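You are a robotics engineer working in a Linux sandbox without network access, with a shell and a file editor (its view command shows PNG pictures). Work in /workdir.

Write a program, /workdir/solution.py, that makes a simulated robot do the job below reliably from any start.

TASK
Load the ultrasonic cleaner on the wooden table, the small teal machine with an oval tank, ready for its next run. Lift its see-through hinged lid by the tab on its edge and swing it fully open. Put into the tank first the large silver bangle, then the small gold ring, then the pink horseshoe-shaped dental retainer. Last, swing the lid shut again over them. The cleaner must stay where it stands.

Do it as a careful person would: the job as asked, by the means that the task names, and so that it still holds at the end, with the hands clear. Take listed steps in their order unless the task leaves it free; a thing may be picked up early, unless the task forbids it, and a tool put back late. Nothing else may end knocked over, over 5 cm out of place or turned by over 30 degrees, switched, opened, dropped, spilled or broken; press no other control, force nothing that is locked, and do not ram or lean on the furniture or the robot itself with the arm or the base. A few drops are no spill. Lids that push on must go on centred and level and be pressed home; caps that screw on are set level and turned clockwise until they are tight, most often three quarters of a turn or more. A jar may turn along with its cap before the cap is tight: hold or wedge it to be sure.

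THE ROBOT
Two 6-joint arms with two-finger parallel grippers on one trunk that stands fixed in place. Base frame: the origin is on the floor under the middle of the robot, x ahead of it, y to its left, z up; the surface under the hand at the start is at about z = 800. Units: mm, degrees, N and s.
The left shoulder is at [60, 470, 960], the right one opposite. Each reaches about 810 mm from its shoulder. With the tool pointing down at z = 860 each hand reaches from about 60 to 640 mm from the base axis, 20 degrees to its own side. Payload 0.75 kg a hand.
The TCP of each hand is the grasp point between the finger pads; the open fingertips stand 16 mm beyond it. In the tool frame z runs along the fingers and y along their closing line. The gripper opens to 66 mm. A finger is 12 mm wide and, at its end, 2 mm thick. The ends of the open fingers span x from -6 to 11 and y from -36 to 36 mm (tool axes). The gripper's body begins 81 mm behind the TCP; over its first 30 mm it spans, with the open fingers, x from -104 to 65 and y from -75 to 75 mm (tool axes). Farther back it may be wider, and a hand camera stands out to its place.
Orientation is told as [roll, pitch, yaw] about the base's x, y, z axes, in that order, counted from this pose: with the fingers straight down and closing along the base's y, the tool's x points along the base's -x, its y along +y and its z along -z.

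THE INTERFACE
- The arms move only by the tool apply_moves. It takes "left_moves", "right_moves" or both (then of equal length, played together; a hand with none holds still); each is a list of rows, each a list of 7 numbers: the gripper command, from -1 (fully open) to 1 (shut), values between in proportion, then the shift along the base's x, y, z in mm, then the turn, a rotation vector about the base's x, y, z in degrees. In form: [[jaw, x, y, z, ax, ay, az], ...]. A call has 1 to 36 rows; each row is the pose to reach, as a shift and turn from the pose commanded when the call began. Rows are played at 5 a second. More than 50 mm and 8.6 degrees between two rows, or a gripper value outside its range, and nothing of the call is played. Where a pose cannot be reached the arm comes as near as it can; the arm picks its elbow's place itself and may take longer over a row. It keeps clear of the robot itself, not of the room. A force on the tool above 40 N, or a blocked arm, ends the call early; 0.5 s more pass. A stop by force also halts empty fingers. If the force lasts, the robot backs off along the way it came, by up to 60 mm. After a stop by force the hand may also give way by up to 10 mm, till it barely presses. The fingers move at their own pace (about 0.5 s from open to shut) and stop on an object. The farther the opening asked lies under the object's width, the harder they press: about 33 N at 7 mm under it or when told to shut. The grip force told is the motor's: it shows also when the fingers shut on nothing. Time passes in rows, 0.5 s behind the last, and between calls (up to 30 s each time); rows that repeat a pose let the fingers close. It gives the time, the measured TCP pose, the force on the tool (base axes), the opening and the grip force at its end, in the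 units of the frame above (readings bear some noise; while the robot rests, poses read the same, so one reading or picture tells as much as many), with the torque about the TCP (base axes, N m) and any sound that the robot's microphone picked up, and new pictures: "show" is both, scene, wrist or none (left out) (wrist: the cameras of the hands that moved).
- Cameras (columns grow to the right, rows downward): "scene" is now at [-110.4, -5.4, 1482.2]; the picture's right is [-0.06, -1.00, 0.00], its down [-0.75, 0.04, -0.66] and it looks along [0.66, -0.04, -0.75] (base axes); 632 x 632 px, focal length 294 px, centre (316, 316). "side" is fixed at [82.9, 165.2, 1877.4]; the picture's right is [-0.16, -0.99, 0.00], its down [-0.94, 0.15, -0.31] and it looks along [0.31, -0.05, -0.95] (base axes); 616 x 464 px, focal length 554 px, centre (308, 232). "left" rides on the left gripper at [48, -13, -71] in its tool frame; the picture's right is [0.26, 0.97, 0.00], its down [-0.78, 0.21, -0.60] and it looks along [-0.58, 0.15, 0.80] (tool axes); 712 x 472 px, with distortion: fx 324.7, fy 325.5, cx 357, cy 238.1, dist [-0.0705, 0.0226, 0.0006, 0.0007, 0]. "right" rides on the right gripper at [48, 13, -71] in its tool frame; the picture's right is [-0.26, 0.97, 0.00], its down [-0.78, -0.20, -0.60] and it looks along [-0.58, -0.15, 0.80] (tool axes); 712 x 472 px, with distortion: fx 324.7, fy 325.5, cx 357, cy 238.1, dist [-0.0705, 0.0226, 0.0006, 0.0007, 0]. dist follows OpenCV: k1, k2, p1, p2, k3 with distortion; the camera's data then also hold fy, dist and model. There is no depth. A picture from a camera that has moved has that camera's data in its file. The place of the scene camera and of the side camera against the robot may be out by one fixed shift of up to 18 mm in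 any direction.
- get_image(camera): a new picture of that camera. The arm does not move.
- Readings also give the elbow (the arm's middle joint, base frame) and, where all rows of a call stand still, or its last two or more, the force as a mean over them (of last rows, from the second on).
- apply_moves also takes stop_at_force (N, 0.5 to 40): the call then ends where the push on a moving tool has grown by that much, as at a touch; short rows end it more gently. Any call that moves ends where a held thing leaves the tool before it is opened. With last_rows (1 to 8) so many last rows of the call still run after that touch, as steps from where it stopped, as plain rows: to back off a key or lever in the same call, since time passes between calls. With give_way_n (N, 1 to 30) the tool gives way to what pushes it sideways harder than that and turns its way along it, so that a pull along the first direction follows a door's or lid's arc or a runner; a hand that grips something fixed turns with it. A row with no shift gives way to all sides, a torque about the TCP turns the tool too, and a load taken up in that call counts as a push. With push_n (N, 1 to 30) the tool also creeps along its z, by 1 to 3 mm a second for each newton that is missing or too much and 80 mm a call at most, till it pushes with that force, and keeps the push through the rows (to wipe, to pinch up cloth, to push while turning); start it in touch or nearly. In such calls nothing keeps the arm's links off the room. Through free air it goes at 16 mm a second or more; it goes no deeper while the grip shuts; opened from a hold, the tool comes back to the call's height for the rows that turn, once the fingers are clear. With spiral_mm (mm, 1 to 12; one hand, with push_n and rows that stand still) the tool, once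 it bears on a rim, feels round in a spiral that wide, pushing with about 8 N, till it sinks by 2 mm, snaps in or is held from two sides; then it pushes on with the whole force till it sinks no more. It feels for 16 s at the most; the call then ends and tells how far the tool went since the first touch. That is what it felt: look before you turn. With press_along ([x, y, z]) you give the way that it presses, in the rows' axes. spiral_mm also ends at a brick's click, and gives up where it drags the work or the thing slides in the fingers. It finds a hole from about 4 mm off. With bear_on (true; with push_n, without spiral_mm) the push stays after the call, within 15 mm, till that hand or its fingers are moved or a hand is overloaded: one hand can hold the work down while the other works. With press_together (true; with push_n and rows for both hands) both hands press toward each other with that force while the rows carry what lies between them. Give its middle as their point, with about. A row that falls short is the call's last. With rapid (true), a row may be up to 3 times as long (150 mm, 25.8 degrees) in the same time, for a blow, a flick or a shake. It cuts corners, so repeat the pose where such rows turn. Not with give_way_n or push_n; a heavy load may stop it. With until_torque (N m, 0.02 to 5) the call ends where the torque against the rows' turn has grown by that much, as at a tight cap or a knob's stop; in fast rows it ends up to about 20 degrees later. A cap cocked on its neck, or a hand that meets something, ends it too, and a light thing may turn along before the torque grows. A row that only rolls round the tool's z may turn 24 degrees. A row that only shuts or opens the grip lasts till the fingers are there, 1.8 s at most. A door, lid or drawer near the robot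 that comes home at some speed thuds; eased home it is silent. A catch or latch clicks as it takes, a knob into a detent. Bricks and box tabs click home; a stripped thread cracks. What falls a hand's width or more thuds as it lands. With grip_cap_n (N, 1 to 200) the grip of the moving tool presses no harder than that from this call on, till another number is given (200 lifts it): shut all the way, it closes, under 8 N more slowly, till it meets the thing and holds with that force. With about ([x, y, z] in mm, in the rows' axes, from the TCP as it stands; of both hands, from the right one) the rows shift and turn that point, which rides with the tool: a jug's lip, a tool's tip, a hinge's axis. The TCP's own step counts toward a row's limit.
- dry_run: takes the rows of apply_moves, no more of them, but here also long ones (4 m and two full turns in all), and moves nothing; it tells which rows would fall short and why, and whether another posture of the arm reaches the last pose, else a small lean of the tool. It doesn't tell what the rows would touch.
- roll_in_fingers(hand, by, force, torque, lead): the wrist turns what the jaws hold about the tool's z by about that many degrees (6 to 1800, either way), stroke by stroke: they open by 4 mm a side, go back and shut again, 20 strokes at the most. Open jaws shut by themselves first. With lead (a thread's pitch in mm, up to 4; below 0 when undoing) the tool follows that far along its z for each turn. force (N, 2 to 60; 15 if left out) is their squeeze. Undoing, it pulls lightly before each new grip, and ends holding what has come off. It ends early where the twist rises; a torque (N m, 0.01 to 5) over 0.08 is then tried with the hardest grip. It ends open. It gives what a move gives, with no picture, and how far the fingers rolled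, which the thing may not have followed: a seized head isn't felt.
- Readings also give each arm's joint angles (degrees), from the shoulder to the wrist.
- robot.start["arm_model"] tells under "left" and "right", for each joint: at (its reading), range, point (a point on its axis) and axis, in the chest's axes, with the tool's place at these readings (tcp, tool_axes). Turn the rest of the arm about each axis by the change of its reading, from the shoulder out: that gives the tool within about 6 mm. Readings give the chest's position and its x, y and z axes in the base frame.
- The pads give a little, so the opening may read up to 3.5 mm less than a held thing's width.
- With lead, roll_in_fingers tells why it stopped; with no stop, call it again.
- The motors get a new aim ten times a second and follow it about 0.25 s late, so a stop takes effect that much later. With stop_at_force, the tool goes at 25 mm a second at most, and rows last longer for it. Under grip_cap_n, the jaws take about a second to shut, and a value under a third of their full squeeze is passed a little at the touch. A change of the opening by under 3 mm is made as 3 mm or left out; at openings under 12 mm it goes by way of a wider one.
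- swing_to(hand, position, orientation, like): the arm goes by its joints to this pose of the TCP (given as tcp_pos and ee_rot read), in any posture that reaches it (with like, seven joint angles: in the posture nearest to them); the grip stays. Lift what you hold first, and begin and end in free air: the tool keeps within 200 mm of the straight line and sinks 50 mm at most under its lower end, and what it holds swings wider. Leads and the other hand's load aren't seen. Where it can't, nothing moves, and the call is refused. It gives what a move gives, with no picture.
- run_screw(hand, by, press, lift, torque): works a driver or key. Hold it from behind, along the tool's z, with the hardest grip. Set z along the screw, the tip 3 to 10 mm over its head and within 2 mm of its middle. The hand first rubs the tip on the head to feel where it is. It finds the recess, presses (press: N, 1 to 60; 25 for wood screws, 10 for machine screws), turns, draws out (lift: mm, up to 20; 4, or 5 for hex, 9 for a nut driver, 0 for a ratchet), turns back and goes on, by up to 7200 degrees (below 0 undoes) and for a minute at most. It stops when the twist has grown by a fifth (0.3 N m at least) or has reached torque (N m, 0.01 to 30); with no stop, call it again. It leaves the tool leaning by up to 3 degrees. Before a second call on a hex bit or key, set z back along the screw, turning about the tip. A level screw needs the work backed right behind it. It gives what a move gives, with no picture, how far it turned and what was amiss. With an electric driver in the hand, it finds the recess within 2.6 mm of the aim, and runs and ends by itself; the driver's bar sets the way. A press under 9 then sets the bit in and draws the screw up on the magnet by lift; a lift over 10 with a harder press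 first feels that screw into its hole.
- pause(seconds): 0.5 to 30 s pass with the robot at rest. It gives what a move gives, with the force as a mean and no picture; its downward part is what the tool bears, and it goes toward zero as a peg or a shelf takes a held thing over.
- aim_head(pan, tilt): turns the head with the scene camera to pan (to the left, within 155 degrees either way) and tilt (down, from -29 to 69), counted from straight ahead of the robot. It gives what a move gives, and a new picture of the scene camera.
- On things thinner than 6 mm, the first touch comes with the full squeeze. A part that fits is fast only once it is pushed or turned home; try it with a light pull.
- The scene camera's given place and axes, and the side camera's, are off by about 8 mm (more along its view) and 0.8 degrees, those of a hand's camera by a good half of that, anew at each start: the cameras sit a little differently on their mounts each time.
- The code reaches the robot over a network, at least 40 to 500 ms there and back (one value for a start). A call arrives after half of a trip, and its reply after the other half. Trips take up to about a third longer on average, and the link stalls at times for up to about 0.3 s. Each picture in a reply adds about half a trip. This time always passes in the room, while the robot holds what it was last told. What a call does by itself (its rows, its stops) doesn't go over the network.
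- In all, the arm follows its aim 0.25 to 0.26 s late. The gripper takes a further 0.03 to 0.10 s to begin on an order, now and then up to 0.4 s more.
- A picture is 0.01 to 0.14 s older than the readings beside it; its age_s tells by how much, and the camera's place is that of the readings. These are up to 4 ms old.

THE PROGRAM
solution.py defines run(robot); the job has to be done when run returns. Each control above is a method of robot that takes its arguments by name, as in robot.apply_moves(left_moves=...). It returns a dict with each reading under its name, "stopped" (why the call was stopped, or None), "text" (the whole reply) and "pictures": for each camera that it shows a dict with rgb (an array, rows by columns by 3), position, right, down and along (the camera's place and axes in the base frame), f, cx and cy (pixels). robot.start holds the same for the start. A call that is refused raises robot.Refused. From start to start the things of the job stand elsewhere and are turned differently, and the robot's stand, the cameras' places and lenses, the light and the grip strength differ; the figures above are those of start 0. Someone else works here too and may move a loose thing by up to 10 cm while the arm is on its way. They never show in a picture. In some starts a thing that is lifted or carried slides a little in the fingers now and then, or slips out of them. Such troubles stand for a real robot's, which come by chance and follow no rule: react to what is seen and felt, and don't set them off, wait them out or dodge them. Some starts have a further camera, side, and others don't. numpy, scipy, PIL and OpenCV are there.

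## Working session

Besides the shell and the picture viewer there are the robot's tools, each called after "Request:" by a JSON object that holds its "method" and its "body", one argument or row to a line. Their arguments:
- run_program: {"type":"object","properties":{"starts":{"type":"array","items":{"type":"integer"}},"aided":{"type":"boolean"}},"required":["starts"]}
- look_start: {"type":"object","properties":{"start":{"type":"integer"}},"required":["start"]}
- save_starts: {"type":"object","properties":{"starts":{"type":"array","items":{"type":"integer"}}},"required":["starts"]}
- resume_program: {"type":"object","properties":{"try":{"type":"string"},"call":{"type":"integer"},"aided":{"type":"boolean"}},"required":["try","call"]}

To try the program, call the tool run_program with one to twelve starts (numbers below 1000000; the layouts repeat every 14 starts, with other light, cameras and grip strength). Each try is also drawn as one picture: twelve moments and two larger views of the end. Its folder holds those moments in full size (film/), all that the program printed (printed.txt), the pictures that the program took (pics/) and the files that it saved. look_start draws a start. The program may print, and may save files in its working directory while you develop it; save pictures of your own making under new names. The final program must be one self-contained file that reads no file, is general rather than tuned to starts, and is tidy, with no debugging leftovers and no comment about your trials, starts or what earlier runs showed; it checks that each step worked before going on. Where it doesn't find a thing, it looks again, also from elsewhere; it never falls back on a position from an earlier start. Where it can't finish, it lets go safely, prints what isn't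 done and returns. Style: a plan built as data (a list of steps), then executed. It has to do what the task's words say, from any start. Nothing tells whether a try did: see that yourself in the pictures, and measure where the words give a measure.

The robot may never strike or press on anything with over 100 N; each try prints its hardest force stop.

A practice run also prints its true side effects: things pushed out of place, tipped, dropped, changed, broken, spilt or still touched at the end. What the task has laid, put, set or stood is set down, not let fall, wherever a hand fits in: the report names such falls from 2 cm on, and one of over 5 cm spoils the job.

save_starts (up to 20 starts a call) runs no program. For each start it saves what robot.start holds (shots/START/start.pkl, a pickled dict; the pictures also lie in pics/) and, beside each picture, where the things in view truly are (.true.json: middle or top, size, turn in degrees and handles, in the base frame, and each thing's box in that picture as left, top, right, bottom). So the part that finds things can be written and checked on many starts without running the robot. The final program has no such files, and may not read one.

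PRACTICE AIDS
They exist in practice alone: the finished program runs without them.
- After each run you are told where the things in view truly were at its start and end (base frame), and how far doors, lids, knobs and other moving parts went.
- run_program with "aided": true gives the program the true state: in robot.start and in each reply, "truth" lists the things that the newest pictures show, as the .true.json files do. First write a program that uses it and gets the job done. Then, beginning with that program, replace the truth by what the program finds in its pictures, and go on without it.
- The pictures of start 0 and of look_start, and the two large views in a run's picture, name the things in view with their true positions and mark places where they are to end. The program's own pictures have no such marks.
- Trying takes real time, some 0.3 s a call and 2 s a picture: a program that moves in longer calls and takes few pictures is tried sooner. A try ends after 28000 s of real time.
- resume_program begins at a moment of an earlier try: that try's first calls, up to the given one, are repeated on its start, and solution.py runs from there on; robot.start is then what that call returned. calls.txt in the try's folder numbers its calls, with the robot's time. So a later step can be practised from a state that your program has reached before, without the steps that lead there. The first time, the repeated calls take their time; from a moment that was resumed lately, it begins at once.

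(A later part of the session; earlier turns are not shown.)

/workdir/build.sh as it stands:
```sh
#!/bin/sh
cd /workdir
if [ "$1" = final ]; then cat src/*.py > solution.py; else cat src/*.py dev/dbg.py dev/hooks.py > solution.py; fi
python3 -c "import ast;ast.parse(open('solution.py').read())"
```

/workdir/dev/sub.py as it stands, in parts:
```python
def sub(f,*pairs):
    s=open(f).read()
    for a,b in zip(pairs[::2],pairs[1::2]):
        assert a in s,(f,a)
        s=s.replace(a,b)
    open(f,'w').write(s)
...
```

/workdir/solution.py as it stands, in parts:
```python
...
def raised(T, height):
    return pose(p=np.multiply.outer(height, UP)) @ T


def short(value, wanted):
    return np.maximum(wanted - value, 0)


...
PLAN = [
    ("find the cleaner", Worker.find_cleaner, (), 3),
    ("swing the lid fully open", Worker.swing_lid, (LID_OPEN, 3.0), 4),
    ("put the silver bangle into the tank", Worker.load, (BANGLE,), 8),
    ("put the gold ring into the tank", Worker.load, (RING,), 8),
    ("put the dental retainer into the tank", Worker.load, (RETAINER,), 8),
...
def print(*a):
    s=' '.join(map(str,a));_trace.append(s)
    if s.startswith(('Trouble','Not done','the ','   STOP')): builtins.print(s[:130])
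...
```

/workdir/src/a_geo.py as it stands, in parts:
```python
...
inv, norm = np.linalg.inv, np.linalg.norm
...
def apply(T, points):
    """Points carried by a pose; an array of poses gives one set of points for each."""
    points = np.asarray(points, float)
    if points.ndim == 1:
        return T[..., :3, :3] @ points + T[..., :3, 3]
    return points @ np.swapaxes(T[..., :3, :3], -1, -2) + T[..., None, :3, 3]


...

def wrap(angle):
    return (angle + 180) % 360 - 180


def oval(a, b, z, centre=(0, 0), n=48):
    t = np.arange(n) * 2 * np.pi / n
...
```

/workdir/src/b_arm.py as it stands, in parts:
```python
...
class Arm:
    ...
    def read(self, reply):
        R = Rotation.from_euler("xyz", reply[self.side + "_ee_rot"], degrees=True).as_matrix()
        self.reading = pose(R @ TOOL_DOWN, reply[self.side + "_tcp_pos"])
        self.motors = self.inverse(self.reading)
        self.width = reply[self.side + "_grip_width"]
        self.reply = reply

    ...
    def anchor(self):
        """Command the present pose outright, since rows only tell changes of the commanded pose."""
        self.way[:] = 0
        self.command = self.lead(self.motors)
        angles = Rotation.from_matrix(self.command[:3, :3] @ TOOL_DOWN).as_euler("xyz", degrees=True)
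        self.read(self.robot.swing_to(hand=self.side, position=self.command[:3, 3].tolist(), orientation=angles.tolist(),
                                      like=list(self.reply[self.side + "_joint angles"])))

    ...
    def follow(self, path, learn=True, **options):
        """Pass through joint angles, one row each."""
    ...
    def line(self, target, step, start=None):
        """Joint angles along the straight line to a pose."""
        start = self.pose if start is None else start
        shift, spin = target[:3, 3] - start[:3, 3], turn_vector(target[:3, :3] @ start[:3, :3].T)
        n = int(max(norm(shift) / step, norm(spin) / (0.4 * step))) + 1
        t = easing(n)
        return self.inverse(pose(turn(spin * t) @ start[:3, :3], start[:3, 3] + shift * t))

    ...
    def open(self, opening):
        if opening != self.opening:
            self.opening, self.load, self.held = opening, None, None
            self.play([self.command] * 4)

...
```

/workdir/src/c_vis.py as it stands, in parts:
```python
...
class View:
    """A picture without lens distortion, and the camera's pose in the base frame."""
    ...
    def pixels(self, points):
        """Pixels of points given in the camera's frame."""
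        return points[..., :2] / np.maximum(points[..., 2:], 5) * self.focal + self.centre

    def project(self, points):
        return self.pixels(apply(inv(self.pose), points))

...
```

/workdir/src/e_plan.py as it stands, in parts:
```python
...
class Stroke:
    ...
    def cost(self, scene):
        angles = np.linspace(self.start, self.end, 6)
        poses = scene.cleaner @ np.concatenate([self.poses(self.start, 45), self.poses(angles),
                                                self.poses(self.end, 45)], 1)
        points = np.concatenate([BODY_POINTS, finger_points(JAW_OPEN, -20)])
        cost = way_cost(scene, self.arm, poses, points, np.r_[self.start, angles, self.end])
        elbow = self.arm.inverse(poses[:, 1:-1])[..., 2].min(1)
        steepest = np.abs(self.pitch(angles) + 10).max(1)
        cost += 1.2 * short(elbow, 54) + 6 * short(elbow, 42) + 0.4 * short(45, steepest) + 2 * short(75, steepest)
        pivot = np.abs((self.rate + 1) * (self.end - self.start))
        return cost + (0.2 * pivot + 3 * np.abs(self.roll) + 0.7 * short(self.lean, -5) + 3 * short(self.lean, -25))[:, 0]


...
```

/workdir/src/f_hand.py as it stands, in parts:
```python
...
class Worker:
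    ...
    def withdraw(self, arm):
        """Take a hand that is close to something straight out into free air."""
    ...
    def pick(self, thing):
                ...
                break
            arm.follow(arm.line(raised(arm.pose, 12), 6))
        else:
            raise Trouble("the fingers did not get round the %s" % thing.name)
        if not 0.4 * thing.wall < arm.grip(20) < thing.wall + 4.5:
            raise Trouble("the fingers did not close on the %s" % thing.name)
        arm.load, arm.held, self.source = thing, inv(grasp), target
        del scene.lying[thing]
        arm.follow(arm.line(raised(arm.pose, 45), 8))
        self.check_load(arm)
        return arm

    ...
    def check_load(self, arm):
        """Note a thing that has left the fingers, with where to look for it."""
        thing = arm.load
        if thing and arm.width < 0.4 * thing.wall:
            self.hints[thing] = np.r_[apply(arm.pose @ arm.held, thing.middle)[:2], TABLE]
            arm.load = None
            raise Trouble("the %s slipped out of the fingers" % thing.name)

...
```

```bash
cd /workdir; cat src/c_vis.py
```

```text
# ---------------------------------------------------------------- pictures

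class View:
    """A picture without lens distortion, and the camera's pose in the base frame."""

    def __init__(self, picture):
        rgb = picture["rgb"]
        self.focal = np.array([picture["f"], picture.get("fy", picture["f"])])
        self.centre = np.array([picture["cx"], picture["cy"]])
        self.size = np.array(rgb.shape[1::-1])
        if "dist" in picture:
            K = np.array([[self.focal[0], 0, self.centre[0]], [0, self.focal[1], self.centre[1]], [0, 0, 1]])
            maps = cv2.initUndistortRectifyMap(K, np.array(picture["dist"], float), None, K,
                                               rgb.shape[1::-1], cv2.CV_32FC1)
            rgb = cv2.remap(rgb, *maps, cv2.INTER_CUBIC, borderMode=cv2.BORDER_REPLICATE)
        self.rgb = rgb.astype(np.float32)
        self.pose = pose(axes_matrix(picture["right"], picture["down"], picture["along"]), picture["position"])
        smooth = cv2.GaussianBlur(self.rgb, (0, 0), 0.8)
        self.light = smooth.mean(2)
        self.blue = np.log((smooth[..., 2] + 25) / (smooth[..., 0] + 25))
        self.hidden, self.grey = np.zeros(rgb.shape[:2], np.float32), 0.0

    def pixels(self, points):
        """Pixels of points given in the camera's frame."""
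        return points[..., :2] / np.maximum(points[..., 2:], 5) * self.focal + self.centre

    def project(self, points):
        return self.pixels(apply(inv(self.pose), points))

    def inside(self, pixels, border=0):
        return ((pixels >= border) & (pixels <= self.size - 1 - border)).all(-1)

    @staticmethod
    def sample(image, pixels):
        """Image values at a two-dimensional array of pixels."""
        pixels = pixels.astype(np.float32)
        return cv2.remap(image, pixels[..., 0], pixels[..., 1], cv2.INTER_LINEAR, borderMode=cv2.BORDER_REPLICATE)


def fill_hull(image, pixels, value):
    hull = cv2.convexHull(np.round(np.clip(pixels, -5e3, 5e3) * 8).astype(np.int32))
    cv2.fillConvexPoly(image, hull, value, shift=3)


def in_front(points, near=20):
    """The corners of a convex body in the camera's frame, with what lies behind the camera cut off."""
    front, back = points[points[:, 2] > near], points[points[:, 2] <= near]
    a, b = front[::len(front) // 30 + 1, None], back[::len(back) // 30 + 1]
    return np.concatenate([front, (a + (b - a) * (a[..., 2:] - near) / (a[..., 2:] - b[:, 2:])).reshape(-1, 3)])


def hull_samples(view, points, spacing):
    """Evenly spaced samples on the outline of a convex body: their pixels, outward normals and places."""
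    uv = view.pixels(points)
    first = cv2.convexHull(uv.astype(np.float32), returnPoints=False)[:, 0]
    second = np.roll(first, -1)
    edge = uv[second] - uv[first]
    length = norm(edge, axis=1) + 1e-9
    ends = np.r_[0, np.cumsum(length)]
    along = np.arange(spacing / 2, min(ends[-1], 30000), spacing)
    k = np.searchsorted(ends, along) - 1
    t = ((along - ends[k]) / length[k])[:, None]
    a, b = points[first[k]], points[second[k]]
    t_space = t * a[:, 2:] / (t * a[:, 2:] + (1 - t) * b[:, 2:])
    normal = edge[k, ::-1] * [1, -1] / length[k, None]
    pixel = uv[first[k]] + edge[k] * t
    keep = view.inside(pixel, 5)
    return pixel[keep], normal[keep], (a + (b - a) * t_space)[keep]


def profiles(view, images, pixels, normals, reach):
    """For each image, the values one pixel before and behind the places along each normal."""
    s = np.arange(-reach - 1, reach + 1.01, 0.5)
    line = pixels[:, None] + s[:, None] * normals[:, None]
    values = [view.sample(image, line) for image in images]
    return s[2:-2], [(v[:, :-4], v[:, 4:]) for v in values]


def best_peak(s, score, reach):
    """Place and height of the strongest nearby peak in each row."""
    peak = np.zeros(score.shape, bool)
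    peak[:, 1:-1] = (score[:, 1:-1] >= score[:, :-2]) & (score[:, 1:-1] >= score[:, 2:])
    k = np.argmax(np.sqrt(np.maximum(score, 0)) * np.exp(-0.5 * (s / reach) ** 2) * peak, 1)
    row, k = np.arange(len(score)), np.clip(k, 1, len(s) - 2)
    a, b, c = score[row, k - 1], score[row, k], score[row, k + 1]
    fine = np.clip(0.5 * (a - c) / np.minimum(a - 2 * b + c, -1e-6), -0.5, 0.5)
    return s[k] + 0.5 * fine, b * peak[row, k] * (a > 0) * (c > 0)


def solve(residuals, x, sigma, weights, scale, rounds=3):
    """Robust Gauss-Newton steps on x, which is expected within sigma of zero. Gives x and its covariance."""
    for _ in range(rounds):
        r = residuals(x)
        J = np.stack([(residuals(x + 0.02 * e) - r) / 0.02 for e in np.eye(len(x))], 1)
        w = weights / (1 + (r / scale) ** 2)
        H = J.T @ (J * w[:, None]) + np.diag(1 / sigma ** 2)
        x = x - np.linalg.solve(H, J.T @ (w * r) + x / sigma ** 2)
    return x, inv(H)


# ---------------------------------------------------------------- the fingers in the hand's camera

# Cross-sections of a finger: z, then its span in x and, from the pad outward, in y.
FINGER = [(16.6, -2.4, 7.5, 0.0, 1.8), (-20.0, -15.2, 15.0, 3.4, 17.4), (-40.0, -23.0, 22.0, 4.0, 25.0),
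          (-51.0, -28.0, 28.0, 5.0, 27.0), (-70.0, -28.0, 22.0, 5.0, 27.0)]


def finger_corners(side, width, sections):
    return np.array([[x, side * (width / 2 + y), z] for z, *span in sections for x in span[:2] for y in span[2:]])


def hide_fingers(view, mount, width):
    """Mark the fingers in a picture, and take their colour for grey."""
    for side in (1, -1):
        for k in range(len(FINGER) - 1):
            corners = finger_corners(side, width, FINGER[k:k + 2])
            fill_hull(view.hidden, view.pixels(apply(inv(mount), corners)), 1)
    view.grey = np.median(view.blue[view.hidden > 0])
    view.hidden = cv2.dilate(view.hidden, np.ones((11, 11), np.uint8))


def fit_mount(views, width, told):
    """The camera's true pose on the tool, from the outlines of the dark fingers; and the share that fits."""
    x, sigma = np.zeros(6), np.array([5, 5, 5, 0.3, 0.3, 0.3])
    for reach in (45, 35, 25, 15, 8, 5, 3, 3):
        to_camera = inv(nudge(x, told[:3, 3]) @ told)
        found = []
        for view, side in [(view, side) for view in views for side in (1, -1)]:
            corners = apply(to_camera, finger_corners(side, width, FINGER[:2]))
            pixel, normal, place = hull_samples(view, corners, 3)
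            place = apply(inv(to_camera), place)
            s, [(inner, outer)] = profiles(view, [view.light], pixel, normal, reach)
            still_finger = np.maximum.accumulate(np.pad(inner, ((0, 0), (3, 0)))[:, :-3], 1) < 110
            shift, height = best_peak(s, (outer - inner) * still_finger, 2 * reach)
            weight = np.clip((height - 8) / 15, 0, 1) * (place[:, 2] > -19)
            found.append((place, pixel + shift[:, None] * normal, normal, weight))
        place, edge, normal, weight = map(np.concatenate, zip(*found))

        def residuals(x):
            return ((views[0].pixels(apply(inv(nudge(x, told[:3, 3]) @ told), place)) - edge) * normal).sum(1)

        x = solve(residuals, x, sigma, weight, reach / 5)[0]
    share = (weight * (np.abs(residuals(x)) < 0.8)).sum() / (place[:, 2] > -19).sum()
    return nudge(x, told[:3, 3]) @ told, share


# ---------------------------------------------------------------- the cleaner
# Its frame: origin on the table under the middle of its base, y from the tab toward the hinge.

TANK_MIDDLE = np.array([0.0, 15.3])
TANK_OUTER, TANK_INNER = np.array([92.7, 60.2]), np.array([84.0, 52.0])
BASE_TOP, TANK_FLOOR, TANK_RIM = 55.0, 60.0, 110.0
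CLEANER_MIDDLE = np.array([0.0, 0.0, 90.0])
HINGE = np.array([0.0, 79.0, 113.0])
LID_OPEN = 100.0
TAB_WIDTH = 31.0

# Convex parts: corner points, and how blue each looks (the table counts as 0).
PARTS = {
    "base": (rounded_box([-93.7, -84.2, 2], [93.7, 79.3, BASE_TOP], 14.2), 3),
    "button": (np.concatenate([oval(10.1, 10.1, z, (45, -65), 16) for z in (BASE_TOP, 62)]), 1),
    "hinge": (rounded_box([-19.7, 70, 70], [19.7, 85.6, 109.1], 1), 1),
    "tank": (np.concatenate([oval(*TANK_OUTER, z, TANK_MIDDLE) for z in (BASE_TOP, 108)]), 1),
    "lid": (np.concatenate([oval(91.5 * k, 59.5 * k, z, TANK_MIDDLE) for k, z in ((1, 114.4), (0.6, 116))]), 2),
    "tab": (rounded_box([-15.8, -57.6, 112.8], [15.8, -40.9, 116.3], 1), 3),
}
LID_PARTS, PALE_PARTS = ("lid", "tab"), ("button", "hinge", "tank")


def lid_pose(angle):
    """Carries points of the shut lid to where they are when it is open by this angle."""
    R = about(0, -np.asarray(angle, float))
    return pose(R, HINGE - R @ HINGE)


def paint_cleaner(view, T, angle, image):
    """Paint part numbers, far parts first, for the cleaner at pose T in the camera's frame."""
    eye = inv(T)[:3, 3]
    behind = {"hinge": eye[1] < 72, "button": (eye[:2] - [45, -65]) @ [0.35, -0.93] < -15}
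    names = ["base", *[n for n in behind if behind[n]], "tank", *[n for n in behind if not behind[n]], *LID_PARTS]
    bodies = [in_front(apply(T @ lid_pose(angle * (name in LID_PARTS)), PARTS[name][0])) for name in names]
    names, bodies = [name for name, body in zip(names, bodies) if len(body)], [body for body in bodies if len(body)]
    for k, body in enumerate(bodies):
        fill_hull(image, view.pixels(body), k + 1)
    return names, bodies, np.array([0] + [PARTS[name][1] for name in names])


def cleaner_edges(view, T, angle, reach):
    """The visible outline of the cleaner's parts, and the edges found within reach of it."""
    labels = np.zeros(view.light.shape, np.uint8)
    names, bodies, blueness = paint_cleaner(view, T, angle, labels)
    if not names:
        return None
    outline = []
    for k, (name, body) in enumerate(zip(names, bodies), 1):
        pixel, normal, place = hull_samples(view, body, 2 if name in ("tab", "button") else 4)
        inner, outer, at = [tuple(np.round(pixel + d * normal).astype(int).T[::-1]) for d in (-2, 2, 0)]
        keep = (labels[inner] == k) & (labels[outer] < k) & (view.hidden[at] == 0)
        on_lid = name in LID_PARTS
        place = apply(inv(T @ lid_pose(angle * on_lid)), place)
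        sign = np.sign(blueness[k] - blueness[labels[outer]])
        outline.append([a[keep] for a in (pixel, normal, place, sign, np.full(len(keep), name))])
    pixel, normal, place, sign, part = map(np.concatenate, zip(*outline))
    if len(pixel) < 30:
        return None
    s, (blue, light, hidden) = profiles(view, [view.blue, view.light, view.hidden], pixel, normal, reach)
    d_blue = blue[0] - blue[1]
    d_light = np.abs(light[0] - light[1]) / (0.5 * (light[0] + light[1]) + 60)
    expected = d_blue * sign[:, None]
    score = np.where(sign[:, None] != 0, expected + 0.5 * d_light * (expected > 0), 0.6 * (np.abs(d_blue) + d_light))
    shift, height = best_peak(s, score * (hidden[0] + hidden[1] == 0), reach)
    in_glare = (light[1][:, len(s) // 2 + 2] > 235) & np.isin(part, PALE_PARTS)
    return place, part, pixel + shift[:, None] * normal, normal, np.clip((height - 0.03) / 0.1, 0, 1), in_glare


def tint_match(view, T, angle):
    """The share of the tank's mouth that looks blue where the lid should cover it, and grey where it should not."""
    mouth, lid = np.zeros((2, *view.light.shape), np.uint8)
    for image, body in ((mouth, apply(T, oval(*TANK_INNER, TANK_RIM, TANK_MIDDLE))),
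                        (lid, apply(T @ lid_pose(angle), PARTS["lid"][0]))):
        if (body[:, 2] > 20).any():
            fill_hull(image, view.pixels(in_front(body)), 1)
    agrees = ((view.blue > view.grey + 0.15) == (lid > 0))[(mouth > 0) & (view.hidden == 0)]
    return (agrees.sum() + 100) / (agrees.size + 100)


class Sighting:
    """The cleaner's pose in a camera's frame and its lid's angle, fitted to the edges in one picture."""

    def __init__(self, view, guess, angle, doubt, reaches):
        """doubt: how many mm and degrees the guessed pose, and how many degrees the lid's angle, may be off."""
        x, sigma = np.zeros(7), np.array([doubt[0]] * 3 + [doubt[1]] * 3 + [doubt[2]])
        centre = apply(guess, CLEANER_MIDDLE)
        self.pose, self.angle = guess, angle
        self.share, self.count = 0.0, 0
        self.plausible = self.shows_lid = self.certain = False
        for reach in reaches:
            edges = cleaner_edges(view, self.pose, self.angle, reach)
            if edges is None:
                return
            place, part, edge, normal, weight, in_glare = edges
            on_lid = np.isin(part, LID_PARTS)

            def residuals(x):
                points = np.where(on_lid[:, None], apply(lid_pose(angle + x[6]), place), place)
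                return ((view.pixels(apply(nudge(x, centre) @ guess, points)) - edge) * normal).sum(1)

            x, self.doubt = solve(residuals, x, sigma, weight * min(0.15, 1.5 / reach), reach / 5)
            self.pose, self.angle = nudge(x, centre) @ guess, angle + x[6]
        fits = (np.abs(residuals(x)) < 1.2) & (weight > 0.15)
        self.share, self.count = fits.sum() / max((fits | ~in_glare).sum(), 1), int(fits.sum())
        tab, lid = [fits[part == name].sum() / max((part == name).sum(), 20) for name in ("tab", "lid")]
        self.plausible = self.share > 0.55 and self.count > 100 and tint_match(view, self.pose, self.angle) > 0.55
        self.shows_lid = tab > 0.45 or lid > 0.6
        self.certain = self.plausible and self.share > 0.7 and tab > 0.45 and lid > 0.6


def aim_at_cleaner(view, T, angle, reach=18):
    """Turn a rough pose in the camera's frame so that the cleaner's shape covers the bluest patch nearby.

    Gives that pose and how well it matches."""
    labels = np.zeros(view.light.shape, np.uint8)
    blueness = paint_cleaner(view, T, angle, labels)[2]

    def small(image):
        return cv2.resize(image.astype(np.float32), None, fx=0.25, fy=0.25, interpolation=cv2.INTER_AREA)

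    shape = small(np.minimum(blueness[labels], 2))
    near = cv2.dilate((shape > 0).astype(np.uint8), np.ones((15, 15), np.uint8)) > 0
    if not near.any():
        return T, 0.0
    shape = np.where(near, shape - shape[near].mean(), 0).astype(np.float32)
    blue = np.clip(view.blue, -0.9, 0.4)
    blue = small((blue - blue[view.hidden == 0].mean()) * (1 - view.hidden))
    _, match, _, peak = cv2.minMaxLoc(cv2.matchTemplate(np.pad(blue, reach), shape, cv2.TM_CCORR))
    right, down = np.degrees((np.array(peak) - reach) * 4 / view.focal)
    return pose(turn([-down, right, 0])) @ T, match / (norm(shape) + 1e-6)


FINE_FIT = (6, 2, 4), (12, 8, 6, 4, 3, 3)
ROUGH_FIT = (20, 6, 4), (24, 24, 16, 12, 8, 6, 4, 3, 3)


def best_sighting(sightings):
    return max(sightings, key=lambda seen: seen.share * seen.count)


def search_cleaner(view, place, angle):
    """The best sighting of a cleaner that stands on the table near a place, turned any way."""
    eye, guesses = view.pose[:3, 3], []
    for yaw in range(0, 360, 15):
        T = pose(about(2, yaw), place)
        for reach in (40, 8):
            aimed, match = aim_at_cleaner(view, inv(view.pose) @ T, angle, reach)
            ray = apply(view.pose @ aimed, CLEANER_MIDDLE) - eye
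            T[:2, 3] = eye[:2] + ray[:2] * (place[2] + CLEANER_MIDDLE[2] - eye[2]) / min(ray[2], -1)
        guesses.append((match, T))
    guesses.sort(key=lambda guess: -guess[0])
    return best_sighting(Sighting(view, inv(view.pose) @ T, angle, *ROUGH_FIT) for _, T in guesses[:8])


def sight_near(view, T, angle):
    """The best sighting of a cleaner that is believed at pose T."""
    guess = inv(view.pose) @ T
    seen = Sighting(view, guess, angle, *FINE_FIT)
    if seen.share < 0.7:
        other = Sighting(view, aim_at_cleaner(view, guess, angle)[0], angle, *ROUGH_FIT)
        if other.share * other.count > 1.25 * seen.share * seen.count:
            return other
    return seen


def sight_anyhow(view, T, angle):
    """The same from a picture of the whole cleaner, even if it or its lid has been moved."""
    seen = sight_near(view, T, angle)
    if not seen.plausible:
        seen = best_sighting([seen, search_cleaner(view, T[:3, 3], angle)])
    if seen.certain:
        return seen
    others = [Sighting(view, seen.pose, other, *FINE_FIT) for other in range(0, 101, 10)]
    return best_sighting([other for other in others if other.certain] or [seen])


def hide_cleaner(view, T, angle):
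    labels = np.zeros(view.light.shape, np.uint8)
    paint_cleaner(view, inv(view.pose) @ T, angle, labels)
    view.hidden = np.maximum(view.hidden, cv2.dilate(labels, np.ones((5, 5), np.uint8)) > 0)
```

```bash
cd /workdir; cat dev/sub.py; awk 'length>120{print FILENAME": "FNR": "length}' src/*.py; python3 -m pyflakes --version 2>&1 | head -1; head -5 src/a_geo.py; ls runs | tail -3
```

```text
def sub(f,*pairs):
    s=open(f).read()
    for a,b in zip(pairs[::2],pairs[1::2]):
        assert a in s,(f,a)
        s=s.replace(a,b)
    open(f,'w').write(s)
def between(f,a,b,new):
    s=open(f).read();i=s.index(a);j=s.index(b,i) if b else len(s)
    open(f,'w').write(s[:i]+new+s[j:])
src/b_arm.py: 115: 121
src/e_plan.py: 68: 122
python3.13: No module named pyflakes
import cv2
import numpy as np
from scipy.spatial import cKDTree
from scipy.spatial.transform import Rotation

058_start3012
058_start3014
058_start3019
```

```bash
cd /workdir; python3 - <<'E'
import sys; sys.path.insert(0,'dev')
from sub import sub
sub('src/b_arm.py','''        self.read(self.robot.swing_to(hand=self.side, position=self.command[:3, 3].tolist(), orientation=angles.tolist(),
                                      like=list(self.reply[self.side + "_joint angles"])))''',
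'''        self.read(self.robot.swing_to(hand=self.side, position=self.command[:3, 3].tolist(),
                                      orientation=angles.tolist(), like=list(self.reply[self.side + "_joint angles"])))''')
sub('src/e_plan.py','''        return cost + (0.2 * pivot + 3 * np.abs(self.roll) + 0.7 * short(self.lean, -5) + 3 * short(self.lean, -25))[:, 0]''',
'''        leaning = 0.7 * short(self.lean, -5) + 3 * short(self.lean, -25)
        return cost + (0.2 * pivot + 3 * np.abs(self.roll) + leaning)[:, 0]''')
sub('src/f_hand.py','''        arm.follow(arm.line(raised(arm.pose, 45), 8))
        self.check_load(arm)
''','''        if arm.follow(arm.line(raised(arm.pose, 45), 8)):
            self.withdraw(arm)
        self.check_load(arm)
''')
sub('src/a_geo.py','import cv2\n','''"""Load the ultrasonic cleaner: open its lid, put in the bangle, the ring and the retainer, and shut it again.

The steps are listed in PLAN, at the end. The hands' cameras find the cleaner by its outline and the things by their
colour and shape; every sighting of the cleaner also corrects what is known of the soft arms' joint offsets.
"""

import cv2
''')
E
./build.sh final; awk 'length>120{print FILENAME": "FNR": "length}' solution.py
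python3 - <<'E'
import ast,re,collections
s=open('/workdir/solution.py').read();t=ast.parse(s)
names=collections.Counter(re.findall(r'[A-Za-z_]\w*',s))
defs=set()
for n in ast.walk(t):
    if isinstance(n,(ast.FunctionDef,ast.ClassDef)): defs.add(n.name)
    if isinstance(n,ast.Name) and isinstance(n.ctx,ast.Store): defs.add(n.id)
    if isinstance(n,ast.Attribute) and isinstance(n.ctx,ast.Store): defs.add(n.attr)
print([d for d in defs if names[d]<2])
for f in ast.walk(t):
    if isinstance(f,ast.FunctionDef):
        st={n.id for n in ast.walk(f) if isinstance(n,ast.Name) and isinstance(n.ctx,ast.Store)}|{a.arg for a in f.args.args}
        ld={n.id for n in ast.walk(f) if isinstance(n,ast.Name) and isinstance(n.ctx,ast.Load)}
        if st-ld-{'_','self'}: print(f.name,st-ld)
E
./build.sh; tail -3 solution.py
```

```text
['wrap', 'project']
_hook(Worker,'leave_tab',_lv1,_lv0)
_hook(Arm,'open',lambda r,a,o:print('  sprang',_pads(a)-_lv[0][1]) if _lv[0] else None)
_hook(Worker,'pinch_tab',lambda r,w,s:print('  free lag',np.round(s.arm.lag[:,0],2).tolist()))
```

```bash
cd /workdir; grep -n "wrap(\|\.project(" dev/hooks.py dev/dbg.py src/*.py; python3 - <<'E'
import sys; sys.path.insert(0,'dev')
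from sub import sub
sub('src/a_geo.py','''def wrap(angle):
    return (angle + 180) % 360 - 180


''','')
sub('src/c_vis.py','''    def project(self, points):
        return self.pixels(apply(inv(self.pose), points))

''','')
open('dev/dbg.py','a').write('''
def wrap(angle): return (angle + 180) % 360 - 180
View.project=lambda self,points:self.pixels(apply(inv(self.pose), points))
''')
E
./build.sh; python3 -c "import solution"; grep -c inject solution.py
```

```text
src/a_geo.py:79:def wrap(angle):
0
```

Request:
{"method": "run_program", "body": {
  "starts": [5012,5013,5014,5015,5016,5017,5018,5019,5020,5021,5022,5023],
  "aided": false
}}

```text
start 5012: the program ran to its end; ended at 477 s after 173 calls; force stops 0; side effects: none; picture: runs/059_start5012/film.png
truly, at the start (base frame, mm): ultrasonic cleaner lid middle [425.0, -16.0, 915.0], turned to -0.0 degrees (shut 0.0, open 100.0); silver bangle middle [385.0, -262.0, 803.0], turned 166.0 degrees; ultrasonic cleaner middle [417.0, -25.0, 856.0], turned -42.0 degrees; gold ring middle [564.0, -267.0, 802.0], turned 71.0 degrees; dental retainer middle [491.0, 175.0, 805.0], turned 33.0 degrees; ultrasonic start button middle [407.0, -103.0, 859.0], slid to -0.0 (shut 0.0, open 4.0)
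truly, at the end (base frame, mm): ultrasonic cleaner lid middle [426.0, -15.0, 915.0], turned to -0.0 degrees (shut 0.0, open 100.0); silver bangle middle [409.0, 9.0, 864.0], turned 23.0 degrees; ultrasonic cleaner middle [418.0, -24.0, 856.0], turned -44.0 degrees; gold ring middle [405.0, 15.0, 863.0], turned 166.0 degrees; dental retainer middle [457.0, -28.0, 866.0], turned 94.0 degrees
truly, parts that move: ultrasonic cleaner lid turns from 0 (shut) to 100 (open) degrees: -0 at the start, -0 to 100 on the way, -0 at the end; ultrasonic start button slides from 0 (shut) to 4 (open) mm: -0 at the start, -0 to -0 on the way, -0 at the end

start 5013: the program ran to its end; ended at 389 s after 174 calls; force stops 0; side effects: none; picture: runs/059_start5013/film.png
truly, at the start (base frame, mm): ultrasonic cleaner lid middle [511.0, -34.0, 914.0], turned to -0.0 degrees (shut 0.0, open 100.0); silver bangle middle [311.0, -177.0, 803.0], turned 178.0 degrees; ultrasonic cleaner middle [498.0, -34.0, 855.0], turned -90.0 degrees; gold ring middle [373.0, -177.0, 802.0], turned 90.0 degrees; dental retainer middle [347.0, 196.0, 805.0], turned -60.0 degrees; ultrasonic start button middle [433.0, -79.0, 859.0], slid to -0.0 (shut 0.0, open 4.0)
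truly, at the end (base frame, mm): ultrasonic cleaner lid middle [507.0, -35.0, 914.0], turned to -0.0 degrees (shut 0.0, open 100.0); silver bangle middle [515.0, -9.0, 863.0], turned 18.0 degrees; ultrasonic cleaner middle [494.0, -35.0, 855.0], turned -88.0 degrees; gold ring middle [512.0, -12.0, 862.0], turned 71.0 degrees; dental retainer middle [514.0, -70.0, 865.0], turned 20.0 degrees
truly, parts that move: ultrasonic cleaner lid turns from 0 (shut) to 100 (open) degrees: -0 at the start, -0 to 100 on the way, -0 at the end; ultrasonic start button slides from 0 (shut) to 4 (open) mm: -0 at the start, -0 to -0 on the way, -0 at the end

start 5014: the program ran to its end; ended at 398 s after 164 calls; force stops 0; side effects: none; picture: runs/059_start5014/film.png
truly, at the start (base frame, mm): ultrasonic cleaner lid middle [467.0, 48.0, 914.0], turned to -0.0 degrees (shut 0.0, open 100.0); silver bangle middle [328.0, -210.0, 803.0], turned -174.0 degrees; ultrasonic cleaner middle [454.0, 47.0, 855.0], turned -85.0 degrees; gold ring middle [492.0, -87.0, 802.0], turned -147.0 degrees; dental retainer middle [487.0, 220.0, 805.0], turned -54.0 degrees; ultrasonic start button middle [394.0, -4.0, 859.0], slid to -0.0 (shut 0.0, open 4.0)
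truly, at the end (base frame, mm): ultrasonic cleaner lid middle [469.0, 47.0, 914.0], turned to -0.0 degrees (shut 0.0, open 100.0); silver bangle middle [479.0, 71.0, 863.0], turned 112.0 degrees; ultrasonic cleaner middle [456.0, 46.0, 855.0], turned -85.0 degrees; gold ring middle [473.0, 66.0, 862.0], turned -147.0 degrees; dental retainer middle [469.0, 5.0, 865.0], turned 80.0 degrees
truly, parts that move: ultrasonic cleaner lid turns from 0 (shut) to 100 (open) degrees: -0 at the start, -0 to 100 on the way, -0 at the end; ultrasonic start button slides from 0 (shut) to 4 (open) mm: -0 at the start, -0 to -0 on the way, -0 at the end

start 5015: the program ran to its end; ended at 384 s after 171 calls; force stops 0; side effects: none; picture: runs/059_start5015/film.png
truly, at the start (base frame, mm): ultrasonic cleaner lid middle [508.0, 1.0, 914.0], turned to -0.0 degrees (shut 0.0, open 100.0); silver bangle middle [302.0, -181.0, 803.0], turned -11.0 degrees; ultrasonic cleaner middle [501.0, 12.0, 855.0], turned -147.0 degrees; gold ring middle [431.0, -200.0, 802.0], turned -127.0 degrees; dental retainer middle [314.0, 211.0, 805.0], turned 135.0 degrees; ultrasonic start button middle [428.0, 42.0, 859.0], slid to -0.0 (shut 0.0, open 4.0)
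truly, at the end (base frame, mm): ultrasonic cleaner lid middle [505.0, 2.0, 914.0], turned to 0.0 degrees (shut 0.0, open 100.0); silver bangle middle [485.0, -19.0, 863.0], turned 51.0 degrees; ultrasonic cleaner middle [498.0, 13.0, 855.0], turned -148.0 degrees; gold ring middle [496.0, -19.0, 862.0], turned -147.0 degrees; dental retainer middle [548.0, 8.0, 865.0], turned -150.0 degrees
truly, parts that move: ultrasonic cleaner lid turns from 0 (shut) to 100 (open) degrees: -0 at the start, -0 to 100 on the way, 0 at the end; ultrasonic start button slides from 0 (shut) to 4 (open) mm: -0 at the start, -0 to -0 on the way, -0 at the end

start 5016: the program ran to its end; ended at 342 s after 158 calls; force stops 0; side effects: none; picture: runs/059_start5016/film.png
truly, at the start (base frame, mm): ultrasonic cleaner lid middle [358.0, 85.0, 914.0], turned to -0.0 degrees (shut 0.0, open 100.0); silver bangle middle [333.0, -158.0, 803.0], turned -134.0 degrees; ultrasonic cleaner middle [369.0, 79.0, 855.0], turned 63.0 degrees; gold ring middle [548.0, -36.0, 802.0], turned -82.0 degrees; dental retainer middle [405.0, 299.0, 805.0], turned -29.0 degrees; ultrasonic cleaner plug middle [298.0, 222.0, 821.0], turned 0.0 degrees; ultrasonic cleaner cord middle [275.0, 145.0, 822.0]; ultrasonic start button middle [448.0, 90.0, 859.0], slid to -0.0 (shut 0.0, open 4.0)
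truly, at the end (base frame, mm): ultrasonic cleaner lid middle [356.0, 85.0, 914.0], turned to 0.0 degrees (shut 0.0, open 100.0); silver bangle middle [338.0, 63.0, 863.0], turned -145.0 degrees; ultrasonic cleaner middle [367.0, 79.0, 855.0], turned 62.0 degrees; gold ring middle [329.0, 65.0, 862.0], turned 157.0 degrees; dental retainer middle [377.0, 99.0, 865.0], turned -58.0 degrees; ultrasonic cleaner plug middle [298.0, 222.0, 821.0], turned 0.0 degrees
truly, parts that move: ultrasonic cleaner lid turns from 0 (shut) to 100 (open) degrees: -0 at the start, -0 to 100 on the way, 0 at the end; ultrasonic start button slides from 0 (shut) to 4 (open) mm: -0 at the start, -0 to -0 on the way, -0 at the end

start 5017: the program ran to its end; ended at 395 s after 175 calls; force stops 1, the hardest at 40 N; side effects: none; picture: runs/059_start5017/film.png
truly, at the start (base frame, mm): ultrasonic cleaner lid middle [430.0, -8.0, 915.0], turned to -0.0 degrees (shut 0.0, open 100.0); silver bangle middle [426.0, -211.0, 803.0], turned -58.0 degrees; ultrasonic cleaner middle [431.0, -21.0, 856.0], turned 4.0 degrees; gold ring middle [509.0, -165.0, 802.0], turned -107.0 degrees; dental retainer middle [524.0, 224.0, 805.0], turned -74.0 degrees; ultrasonic start button middle [480.0, -83.0, 860.0], slid to -0.0 (shut 0.0, open 4.0); ultrasonic cleaner cord middle [557.0, 4.0, 804.0]
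truly, at the end (base frame, mm): ultrasonic cleaner lid middle [432.0, -8.0, 915.0], turned to -0.0 degrees (shut 0.0, open 100.0); silver bangle middle [458.0, -1.0, 864.0], turned 14.0 degrees; ultrasonic cleaner middle [433.0, -21.0, 856.0], turned 3.0 degrees; gold ring middle [459.0, -7.0, 863.0], turned -133.0 degrees; dental retainer middle [404.0, -15.0, 866.0], turned -87.0 degrees
truly, parts that move: ultrasonic cleaner lid turns from 0 (shut) to 100 (open) degrees: -0 at the start, -0 to 99.9 on the way, -0 at the end; ultrasonic start button slides from 0 (shut) to 4 (open) mm: -0 at the start, -0 to -0 on the way, -0 at the end
   STOP stopped in row 1 (right hand): the force on the tool passed its limit at 40 N (the readings are from after the stop); the

start 5018: the program ran to its end; ended at 581 s after 216 calls; force stops 0; side effects: none; picture: runs/059_start5018/film.png
truly, at the start (base frame, mm): ultrasonic cleaner lid middle [496.0, 64.0, 915.0], turned to -0.0 degrees (shut 0.0, open 100.0); silver bangle middle [531.0, -194.0, 803.0], turned -53.0 degrees; ultrasonic cleaner middle [497.0, 51.0, 856.0], turned -1.0 degrees; gold ring middle [442.0, -73.0, 802.0], turned -171.0 degrees; dental retainer middle [573.0, 205.0, 805.0], turned -53.0 degrees; ultrasonic start button middle [540.0, -15.0, 861.0], slid to -0.0 (shut 0.0, open 4.0)
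truly, at the end (base frame, mm): ultrasonic cleaner lid middle [497.0, 65.0, 915.0], turned to -0.0 degrees (shut 0.0, open 100.0); silver bangle middle [507.0, 82.0, 865.0], turned -59.0 degrees; ultrasonic cleaner middle [497.0, 52.0, 856.0], turned -1.0 degrees; gold ring middle [496.0, 78.0, 863.0], turned 140.0 degrees; dental retainer middle [485.0, 53.0, 871.0], turned -133.0 degrees
truly, parts that move: ultrasonic cleaner lid turns from 0 (shut) to 100 (open) degrees: -0 at the start, -0 to 100 on the way, -0 at the end; ultrasonic start button slides from 0 (shut) to 4 (open) mm: -0 at the start, -0 to -0 on the way, -0 at the end

start 5019: the program ran to its end; ended at 400 s after 163 calls; force stops 0; side effects: none; picture: runs/059_start5019/film.png
truly, at the start (base frame, mm): ultrasonic cleaner lid middle [463.0, 47.0, 914.0], turned to -0.0 degrees (shut 0.0, open 100.0); silver bangle middle [462.0, -159.0, 803.0], turned 78.0 degrees; ultrasonic cleaner middle [455.0, 57.0, 855.0], turned -141.0 degrees; gold ring middle [616.0, -234.0, 802.0], turned -66.0 degrees; dental retainer middle [522.0, 263.0, 805.0], turned -81.0 degrees; ultrasonic start button middle [379.0, 79.0, 859.0], slid to -0.0 (shut 0.0, open 4.0)
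truly, at the end (base frame, mm): ultrasonic cleaner lid middle [464.0, 47.0, 914.0], turned to -0.0 degrees (shut 0.0, open 100.0); silver bangle middle [449.0, 30.0, 863.0], turned 5.0 degrees; ultrasonic cleaner middle [455.0, 57.0, 855.0], turned -140.0 degrees; gold ring middle [457.0, 24.0, 862.0], turned -43.0 degrees; dental retainer middle [485.0, 71.0, 865.0], turned -47.0 degrees
truly, parts that move: ultrasonic cleaner lid turns from 0 (shut) to 100 (open) degrees: -0 at the start, -0 to 100 on the way, -0 at the end; ultrasonic start button slides from 0 (shut) to 4 (open) mm: -0 at the start, -0 to -0 on the way, -0 at the end

start 5020: the program ran to its end; ended at 483 s after 211 calls; force stops 0; side effects: none; picture: runs/059_start5020/film.png
truly, at the start (base frame, mm): ultrasonic cleaner lid middle [473.0, 20.0, 914.0], turned to -0.0 degrees (shut 0.0, open 100.0); silver bangle middle [493.0, -149.0, 803.0], turned -139.0 degrees; ultrasonic cleaner middle [486.0, 19.0, 855.0], turned 88.0 degrees; gold ring middle [584.0, -231.0, 802.0], turned 45.0 degrees; dental retainer middle [367.0, 203.0, 805.0], turned -9.0 degrees; ultrasonic cleaner plug middle [389.0, 132.0, 821.0], turned 0.0 degrees; ultrasonic cleaner cord middle [367.0, 50.0, 824.0]; ultrasonic start button middle [553.0, 62.0, 859.0], slid to -0.0 (shut 0.0, open 4.0)
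truly, at the end (base frame, mm): ultrasonic cleaner lid middle [475.0, 20.0, 914.0], turned to -0.0 degrees (shut 0.0, open 100.0); silver bangle middle [479.0, -7.0, 863.0], turned 128.0 degrees; ultrasonic cleaner middle [488.0, 20.0, 855.0], turned 87.0 degrees; gold ring middle [470.0, -6.0, 862.0], turned -14.0 degrees; dental retainer middle [480.0, 59.0, 865.0], turned -135.0 degrees
truly, parts that move: ultrasonic cleaner lid turns from 0 (shut) to 100 (open) degrees: -0 at the start, -0 to 100 on the way, -0 at the end; ultrasonic start button slides from 0 (shut) to 4 (open) mm: -0 at the start, -0 to -0 on the way, -0 at the end

start 5021: the program ran to its end; ended at 447 s after 169 calls; force stops 0; side effects: none; picture: runs/059_start5021/film.png
truly, at the start (base frame, mm): ultrasonic cleaner lid middle [391.0, 108.0, 915.0], turned to -0.0 degrees (shut 0.0, open 100.0); silver bangle middle [370.0, -189.0, 803.0], turned -120.0 degrees; ultrasonic cleaner middle [392.0, 96.0, 856.0], turned 1.0 degrees; gold ring middle [576.0, -116.0, 802.0], turned 82.0 degrees; dental retainer middle [398.0, 239.0, 805.0], turned -56.0 degrees; ultrasonic start button middle [438.0, 32.0, 859.0], slid to -0.0 (shut 0.0, open 4.0); ultrasonic cleaner plug middle [471.0, 240.0, 821.0], turned 0.0 degrees; ultrasonic cleaner cord middle [473.0, 157.0, 812.0]
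truly, at the end (base frame, mm): ultrasonic cleaner lid middle [391.0, 109.0, 915.0], turned to -0.0 degrees (shut 0.0, open 100.0); silver bangle middle [357.0, 116.0, 864.0], turned 179.0 degrees; ultrasonic cleaner middle [392.0, 96.0, 856.0], turned 1.0 degrees; gold ring middle [407.0, 133.0, 863.0], turned 115.0 degrees; dental retainer middle [429.0, 106.0, 866.0], turned 27.0 degrees; ultrasonic cleaner plug middle [471.0, 240.0, 821.0], turned 0.0 degrees
truly, parts that move: ultrasonic cleaner lid turns from 0 (shut) to 100 (open) degrees: -0 at the start, -0 to 99.2 on the way, -0 at the end; ultrasonic start button slides from 0 (shut) to 4 (open) mm: -0 at the start, -0 to -0 on the way, -0 at the end

start 5022: the program ran to its end; ended at 633 s after 229 calls; force stops 1, the hardest at 40 N; side effects: none; picture: runs/059_start5022/film.png
truly, at the start (base frame, mm): ultrasonic cleaner lid middle [475.0, 36.0, 917.0], turned to -0.0 degrees (shut 0.0, open 100.0); silver bangle middle [418.0, -160.0, 803.0], turned -102.0 degrees; ultrasonic cleaner middle [475.0, 26.0, 857.0], turned 4.0 degrees; gold ring middle [540.0, -236.0, 802.0], turned -33.0 degrees; dental retainer middle [378.0, 203.0, 805.0], turned -22.0 degrees; ultrasonic start button middle [524.0, -37.0, 858.0], slid to -0.0 (shut 0.0, open 4.0)
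truly, at the end (base frame, mm): ultrasonic cleaner lid middle [476.0, 36.0, 917.0], turned to -0.0 degrees (shut 0.0, open 100.0); silver bangle middle [503.0, 50.0, 867.0], turned -93.0 degrees; ultrasonic cleaner middle [477.0, 25.0, 857.0], turned 4.0 degrees; gold ring middle [499.0, 54.0, 866.0], turned 111.0 degrees; dental retainer middle [465.0, 14.0, 867.0], turned 141.0 degrees
truly, parts that move: ultrasonic cleaner lid turns from 0 (shut) to 100 (open) degrees: -0 at the start, -0 to 100 on the way, -0 at the end; ultrasonic start button slides from 0 (shut) to 4 (open) mm: -0 at the start, -0 to -0 on the way, -0 at the end
   STOP stopped in row 3 (right hand): the force on the tool passed its limit at 40 N (the readings are from after the stop); the

start 5023: the program ran to its end; ended at 374 s after 167 calls; force stops 0; side effects: none; picture: runs/059_start5023/film.png
truly, at the start (base frame, mm): ultrasonic cleaner lid middle [456.0, 55.0, 914.0], turned to -0.0 degrees (shut 0.0, open 100.0); silver bangle middle [381.0, -204.0, 803.0], turned -177.0 degrees; ultrasonic cleaner middle [468.0, 50.0, 855.0], turned 67.0 degrees; gold ring middle [456.0, -184.0, 802.0], turned 84.0 degrees; dental retainer middle [500.0, 223.0, 805.0], turned 72.0 degrees; ultrasonic cleaner cord middle [368.0, 111.0, 822.0]; ultrasonic cleaner plug middle [392.0, 189.0, 821.0], turned 0.0 degrees; ultrasonic start button middle [545.0, 66.0, 859.0], slid to -0.0 (shut 0.0, open 4.0)
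truly, at the end (base frame, mm): ultrasonic cleaner lid middle [453.0, 55.0, 914.0], turned to -0.0 degrees (shut 0.0, open 100.0); silver bangle middle [444.0, 38.0, 863.0], turned 108.0 degrees; ultrasonic cleaner middle [465.0, 50.0, 855.0], turned 67.0 degrees; gold ring middle [445.0, 34.0, 862.0], turned 91.0 degrees; dental retainer middle [474.0, 76.0, 868.0], turned -118.0 degrees
truly, parts that move: ultrasonic cleaner lid turns from 0 (shut) to 100 (open) degrees: -0 at the start, -0 to 100 on the way, -0 at the end; ultrasonic start button slides from 0 (shut) to 4 (open) mm: -0 at the start, -0 to -0 on the way, -0 at the end
```

```bash
cd /workdir; for s in 5017 5022; do echo "== $s"; grep -n -B14 -A22 "STOP" runs/059_start$s/trace.txt | cut -c1-330; done
```

```text
== 5017
46-  lowered [-0.5  0.8 -0.4]
47-  #12 near right share 0.86 n 140 clear 100 lid 100.0 [-0.5  0.8 -0.1] [-0.4 -0.7  0.4] 
48-  #12 find silver bangle reach 95 score 0.72 at [453.6   6.1 861. ] yaw 4 
49-Done: put the silver bangle into the tank
50-  #13 find gold ring reach 200 score 0.81 at [ 509.  -155.4  800. ] yaw 0 
51-t=173 pick gold ring right tilt 26 cost 22 + 23 dark 25
52-  #14 find gold ring reach 130 score 0.81 at [ 511.  -155.8  800. ] yaw 0 
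53-  #15 find gold ring reach 60 score 0.78 at [ 509.  -156.2  800. ] yaw 0 
54-  touched 2.7 [3.2 0.1 1.4] heights [3.9 2.4 2.5] fz [3.8 4.1 8.8] f [ 1.6 -0.5  8.8]
55-  #16 find gold ring reach 60 score 0.54 at [ 511.1 -156.3  800. ] yaw 0 
56-  touched 3.1 [ 2.8 -0.5  2.1] heights [4.4 3.3 3.1] fz [4.4 5.2 9.2] f [-0.1 -0.8  9.2]
57-  #17 find gold ring reach 60 score 0.59 at [ 507.1 -157.4  800. ] yaw 0 
58-  touched 0.1 [ 1.6 -1.4 -0.7] heights [ 4.5  1.  -0.4 -0.3 -0.4] fz [ 5.9  4.6  6.   8.9 16. ] f [-2.4 -0.5 16. ]
59-  #18 find gold ring reach 60 score 0.51 at [ 504.7 -157.6  800. ] yaw 0 
60:   STOP stopped in row 1 (right hand): the force on the tool passed its limit at 40 N (the readings are from after the stop); the commanded pose is now the measured one time_s: 206.6 left_tcp_pos: [308.8, 470.8, 1169.1] left_ee_rot: [0.1, -5.9, -0.1] left_wrist_force: [-0.2, -1.0, -0.2] left_mean force: [0.4, -0.11, 0.32] lef
61-   path [[36.8 33.5 93.3 -4.5 26.9  8.9]
62- [36.8 34.1 93.4 -5.1 26.5  9.2]] 
63-   now [36.7 33.3 93.5 -4.7 26.3  9. ]
64-  grip 3.3 [-4.7, -4.2, -2.1] 20.2
65-t=211 set [27.8 11.9 64.1] width 3.3
66-  #19 near right share 0.90 n 271 clear 110 lid 98.5 [ 1.2  1.1 -1.3] [-1.1  0.6 -0.4] 
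67-  #20 near right share 0.88 n 270 clear 110 lid 98.4 [0.3 0.2 0.5] [-0.4 -0.1 -0.2] 
68-  release width 3.3
69-  lowered [-2.2 -0.8 -2.3]
70-  #21 near right share 0.92 n 275 clear 110 lid 98.0 [ 0.1  0.2 -0.5] [-0.2 -0.1 -0.2] 
71-  #21 find gold ring reach 95 score 0.71 at [454.5   1.3 859.7] yaw 3 
72-Done: put the gold ring into the tank
73-  mount 1.00 [-5.2 -2.   4.2]
74-  #22 near left share 0.71 n 284 clear 100 lid 101.7 [  2.7 -22.    6.2] [-1.9 -1.2 -1.2] 
75-  #22 ANYHOW left share 0.71 n 284 clear 100 lid 101.7 [  2.7 -22.    6.2] [-1.9 -1.2 -1.2] 
76-  #23 near left share 0.84 n 369 clear 111 lid 100.7 [2.1 3.  0.2] [ 0.4 -0.2  0.5] 
77-  inspected: lid 100.0 +- 0.3 [430.6 -14.  799.3] 3.6
78-  #24 find dental retainer reach 200 score 0.73 at [501.8 223.6 800. ] yaw -71 
79-t=266 pick dental retainer left tilt 9 cost 7 + 50 dark 40
80-  #25 find dental retainer reach 130 score 0.82 at [502.3 222.9 800. ] yaw -69 
81-  #26 find dental retainer reach 60 score 0.78 at [503.4 222.8 800. ] yaw -69 
82-  touched 0.4 [ 0.7 -0.6  0.2] heights [ 4.   2.8  0.1 -0.  -0.2] fz [ 5.6  0.5  9.1 12.9 15.5] f [10.4 -4.2 15.5]
== 5022
73-  #19 find silver bangle reach 95 score 0.63 at [512.4  55.4 864.7] yaw 5 
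74-Done: put the silver bangle into the tank
75-  #20 find gold ring reach 200 score 0.56 at [ 553.4 -229.8  800. ] yaw 0 
76-t=320 pick gold ring right tilt 26 cost 18 + 32 dark 10
77-  #21 find gold ring reach 130 score 0.94 at [ 551.4 -230.8  800. ] yaw 0 
78-  #22 find gold ring reach 60 score 0.73 at [ 550.4 -231.8  800. ] yaw 0 
79-  touched 0.7 [-0.5 -0.3  0.6] heights [5.1 0.9 0.8 0.8] fz [ 5.4  7.  10.3 10.5] f [-2.1 -0.2 10.5]
80-  #23 find gold ring reach 60 score 0.50 at [ 551.6 -232.9  800. ] yaw 0 
81-  grip 3.6 [4.1, 4.1, 0.4] 20.1
82-t=351 set [23.  28.1 64.3] width 3.6
83-  #24 near right share 0.96 n 244 clear 110 lid 101.2 [-0.2 -0.1 -0.3] [-0.3 -0.  -0. ] 
84-  #25 near right share 0.79 n 201 clear 110 lid 101.4 [ 0.1 -1.   0.4] [0.3 0.4 0.2] 
85-  release width 3.6
86-  lowered [-2.3 -0.3 -3.4]
87:   STOP stopped in row 3 (right hand): the force on the tool passed its limit at 40 N (the readings are from after the stop); the commanded pose is now the measured one time_s: 379.0 left_tcp_pos: [309.1, 470.1, 1163.5] left_ee_rot: [1.6, -5.3, -1.1] left_wrist_force: [0.6, 0.4, 0.3] left_ft_torque: [-0.02, 0.0, 0.04] left_gr
88-   path [[ 49.5  56.7  36.4  -2.1  55.5 160. ]
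89- [ 49.5  54.9  38.7  -2.1  55.1 160. ]
90- [ 49.5  53.2  40.8  -2.1  54.7 160.1]
91- [ 49.6  51.5  42.7  -2.1  54.5 160.1]
92- [ 49.6  50.   44.4  -2.1  54.4 160.1]
93- [ 49.6  48.5  46.   -2.   54.3 160.1]
94- [ 49.6  47.1  47.5  -2.   54.3 160.1]
95- [ 49.6  45.7  48.9  -2.   54.4 160.1]
96- [ 49.7  44.3  50.1  -2.   54.5 160.1]
97- [ 49.7  43.   51.3  -2.   54.7 160.1]
98- [ 49.7  41.7  52.4  -2.   54.9 160.1]
99- [ 49.7  40.5  53.4  -2.   55.1 160.1]
100- [ 49.8  39.3  54.4  -1.9  55.4 160.1]
101- [ 49.8  38.5  55.   -1.9  55.7 160. ]
102- [ 49.8  38.1  55.3  -1.9  55.8 160. ]] 
103-   now [ 49.5  54.1  40.1  -1.8  54.4 160. ]
104-  #26 near right share 0.96 n 244 clear 110 lid 101.4 [ 0.   0.6 -0.7] [-0.3 -0.4 -0.1] 
105-  #26 find gold ring reach 95 score 0.89 at [508.   58.7 864.7] yaw 4 
106-Done: put the gold ring into the tank
107-  #27 find dental retainer reach 200 score 0.68 at [379.6 190.1 800. ] yaw -18 
108-t=404 pick dental retainer left tilt 2 cost 1 + 66 dark 342
109-  #28 find dental retainer reach 130 score 0.74 at [378.4 191.8 800. ] yaw -20 
```

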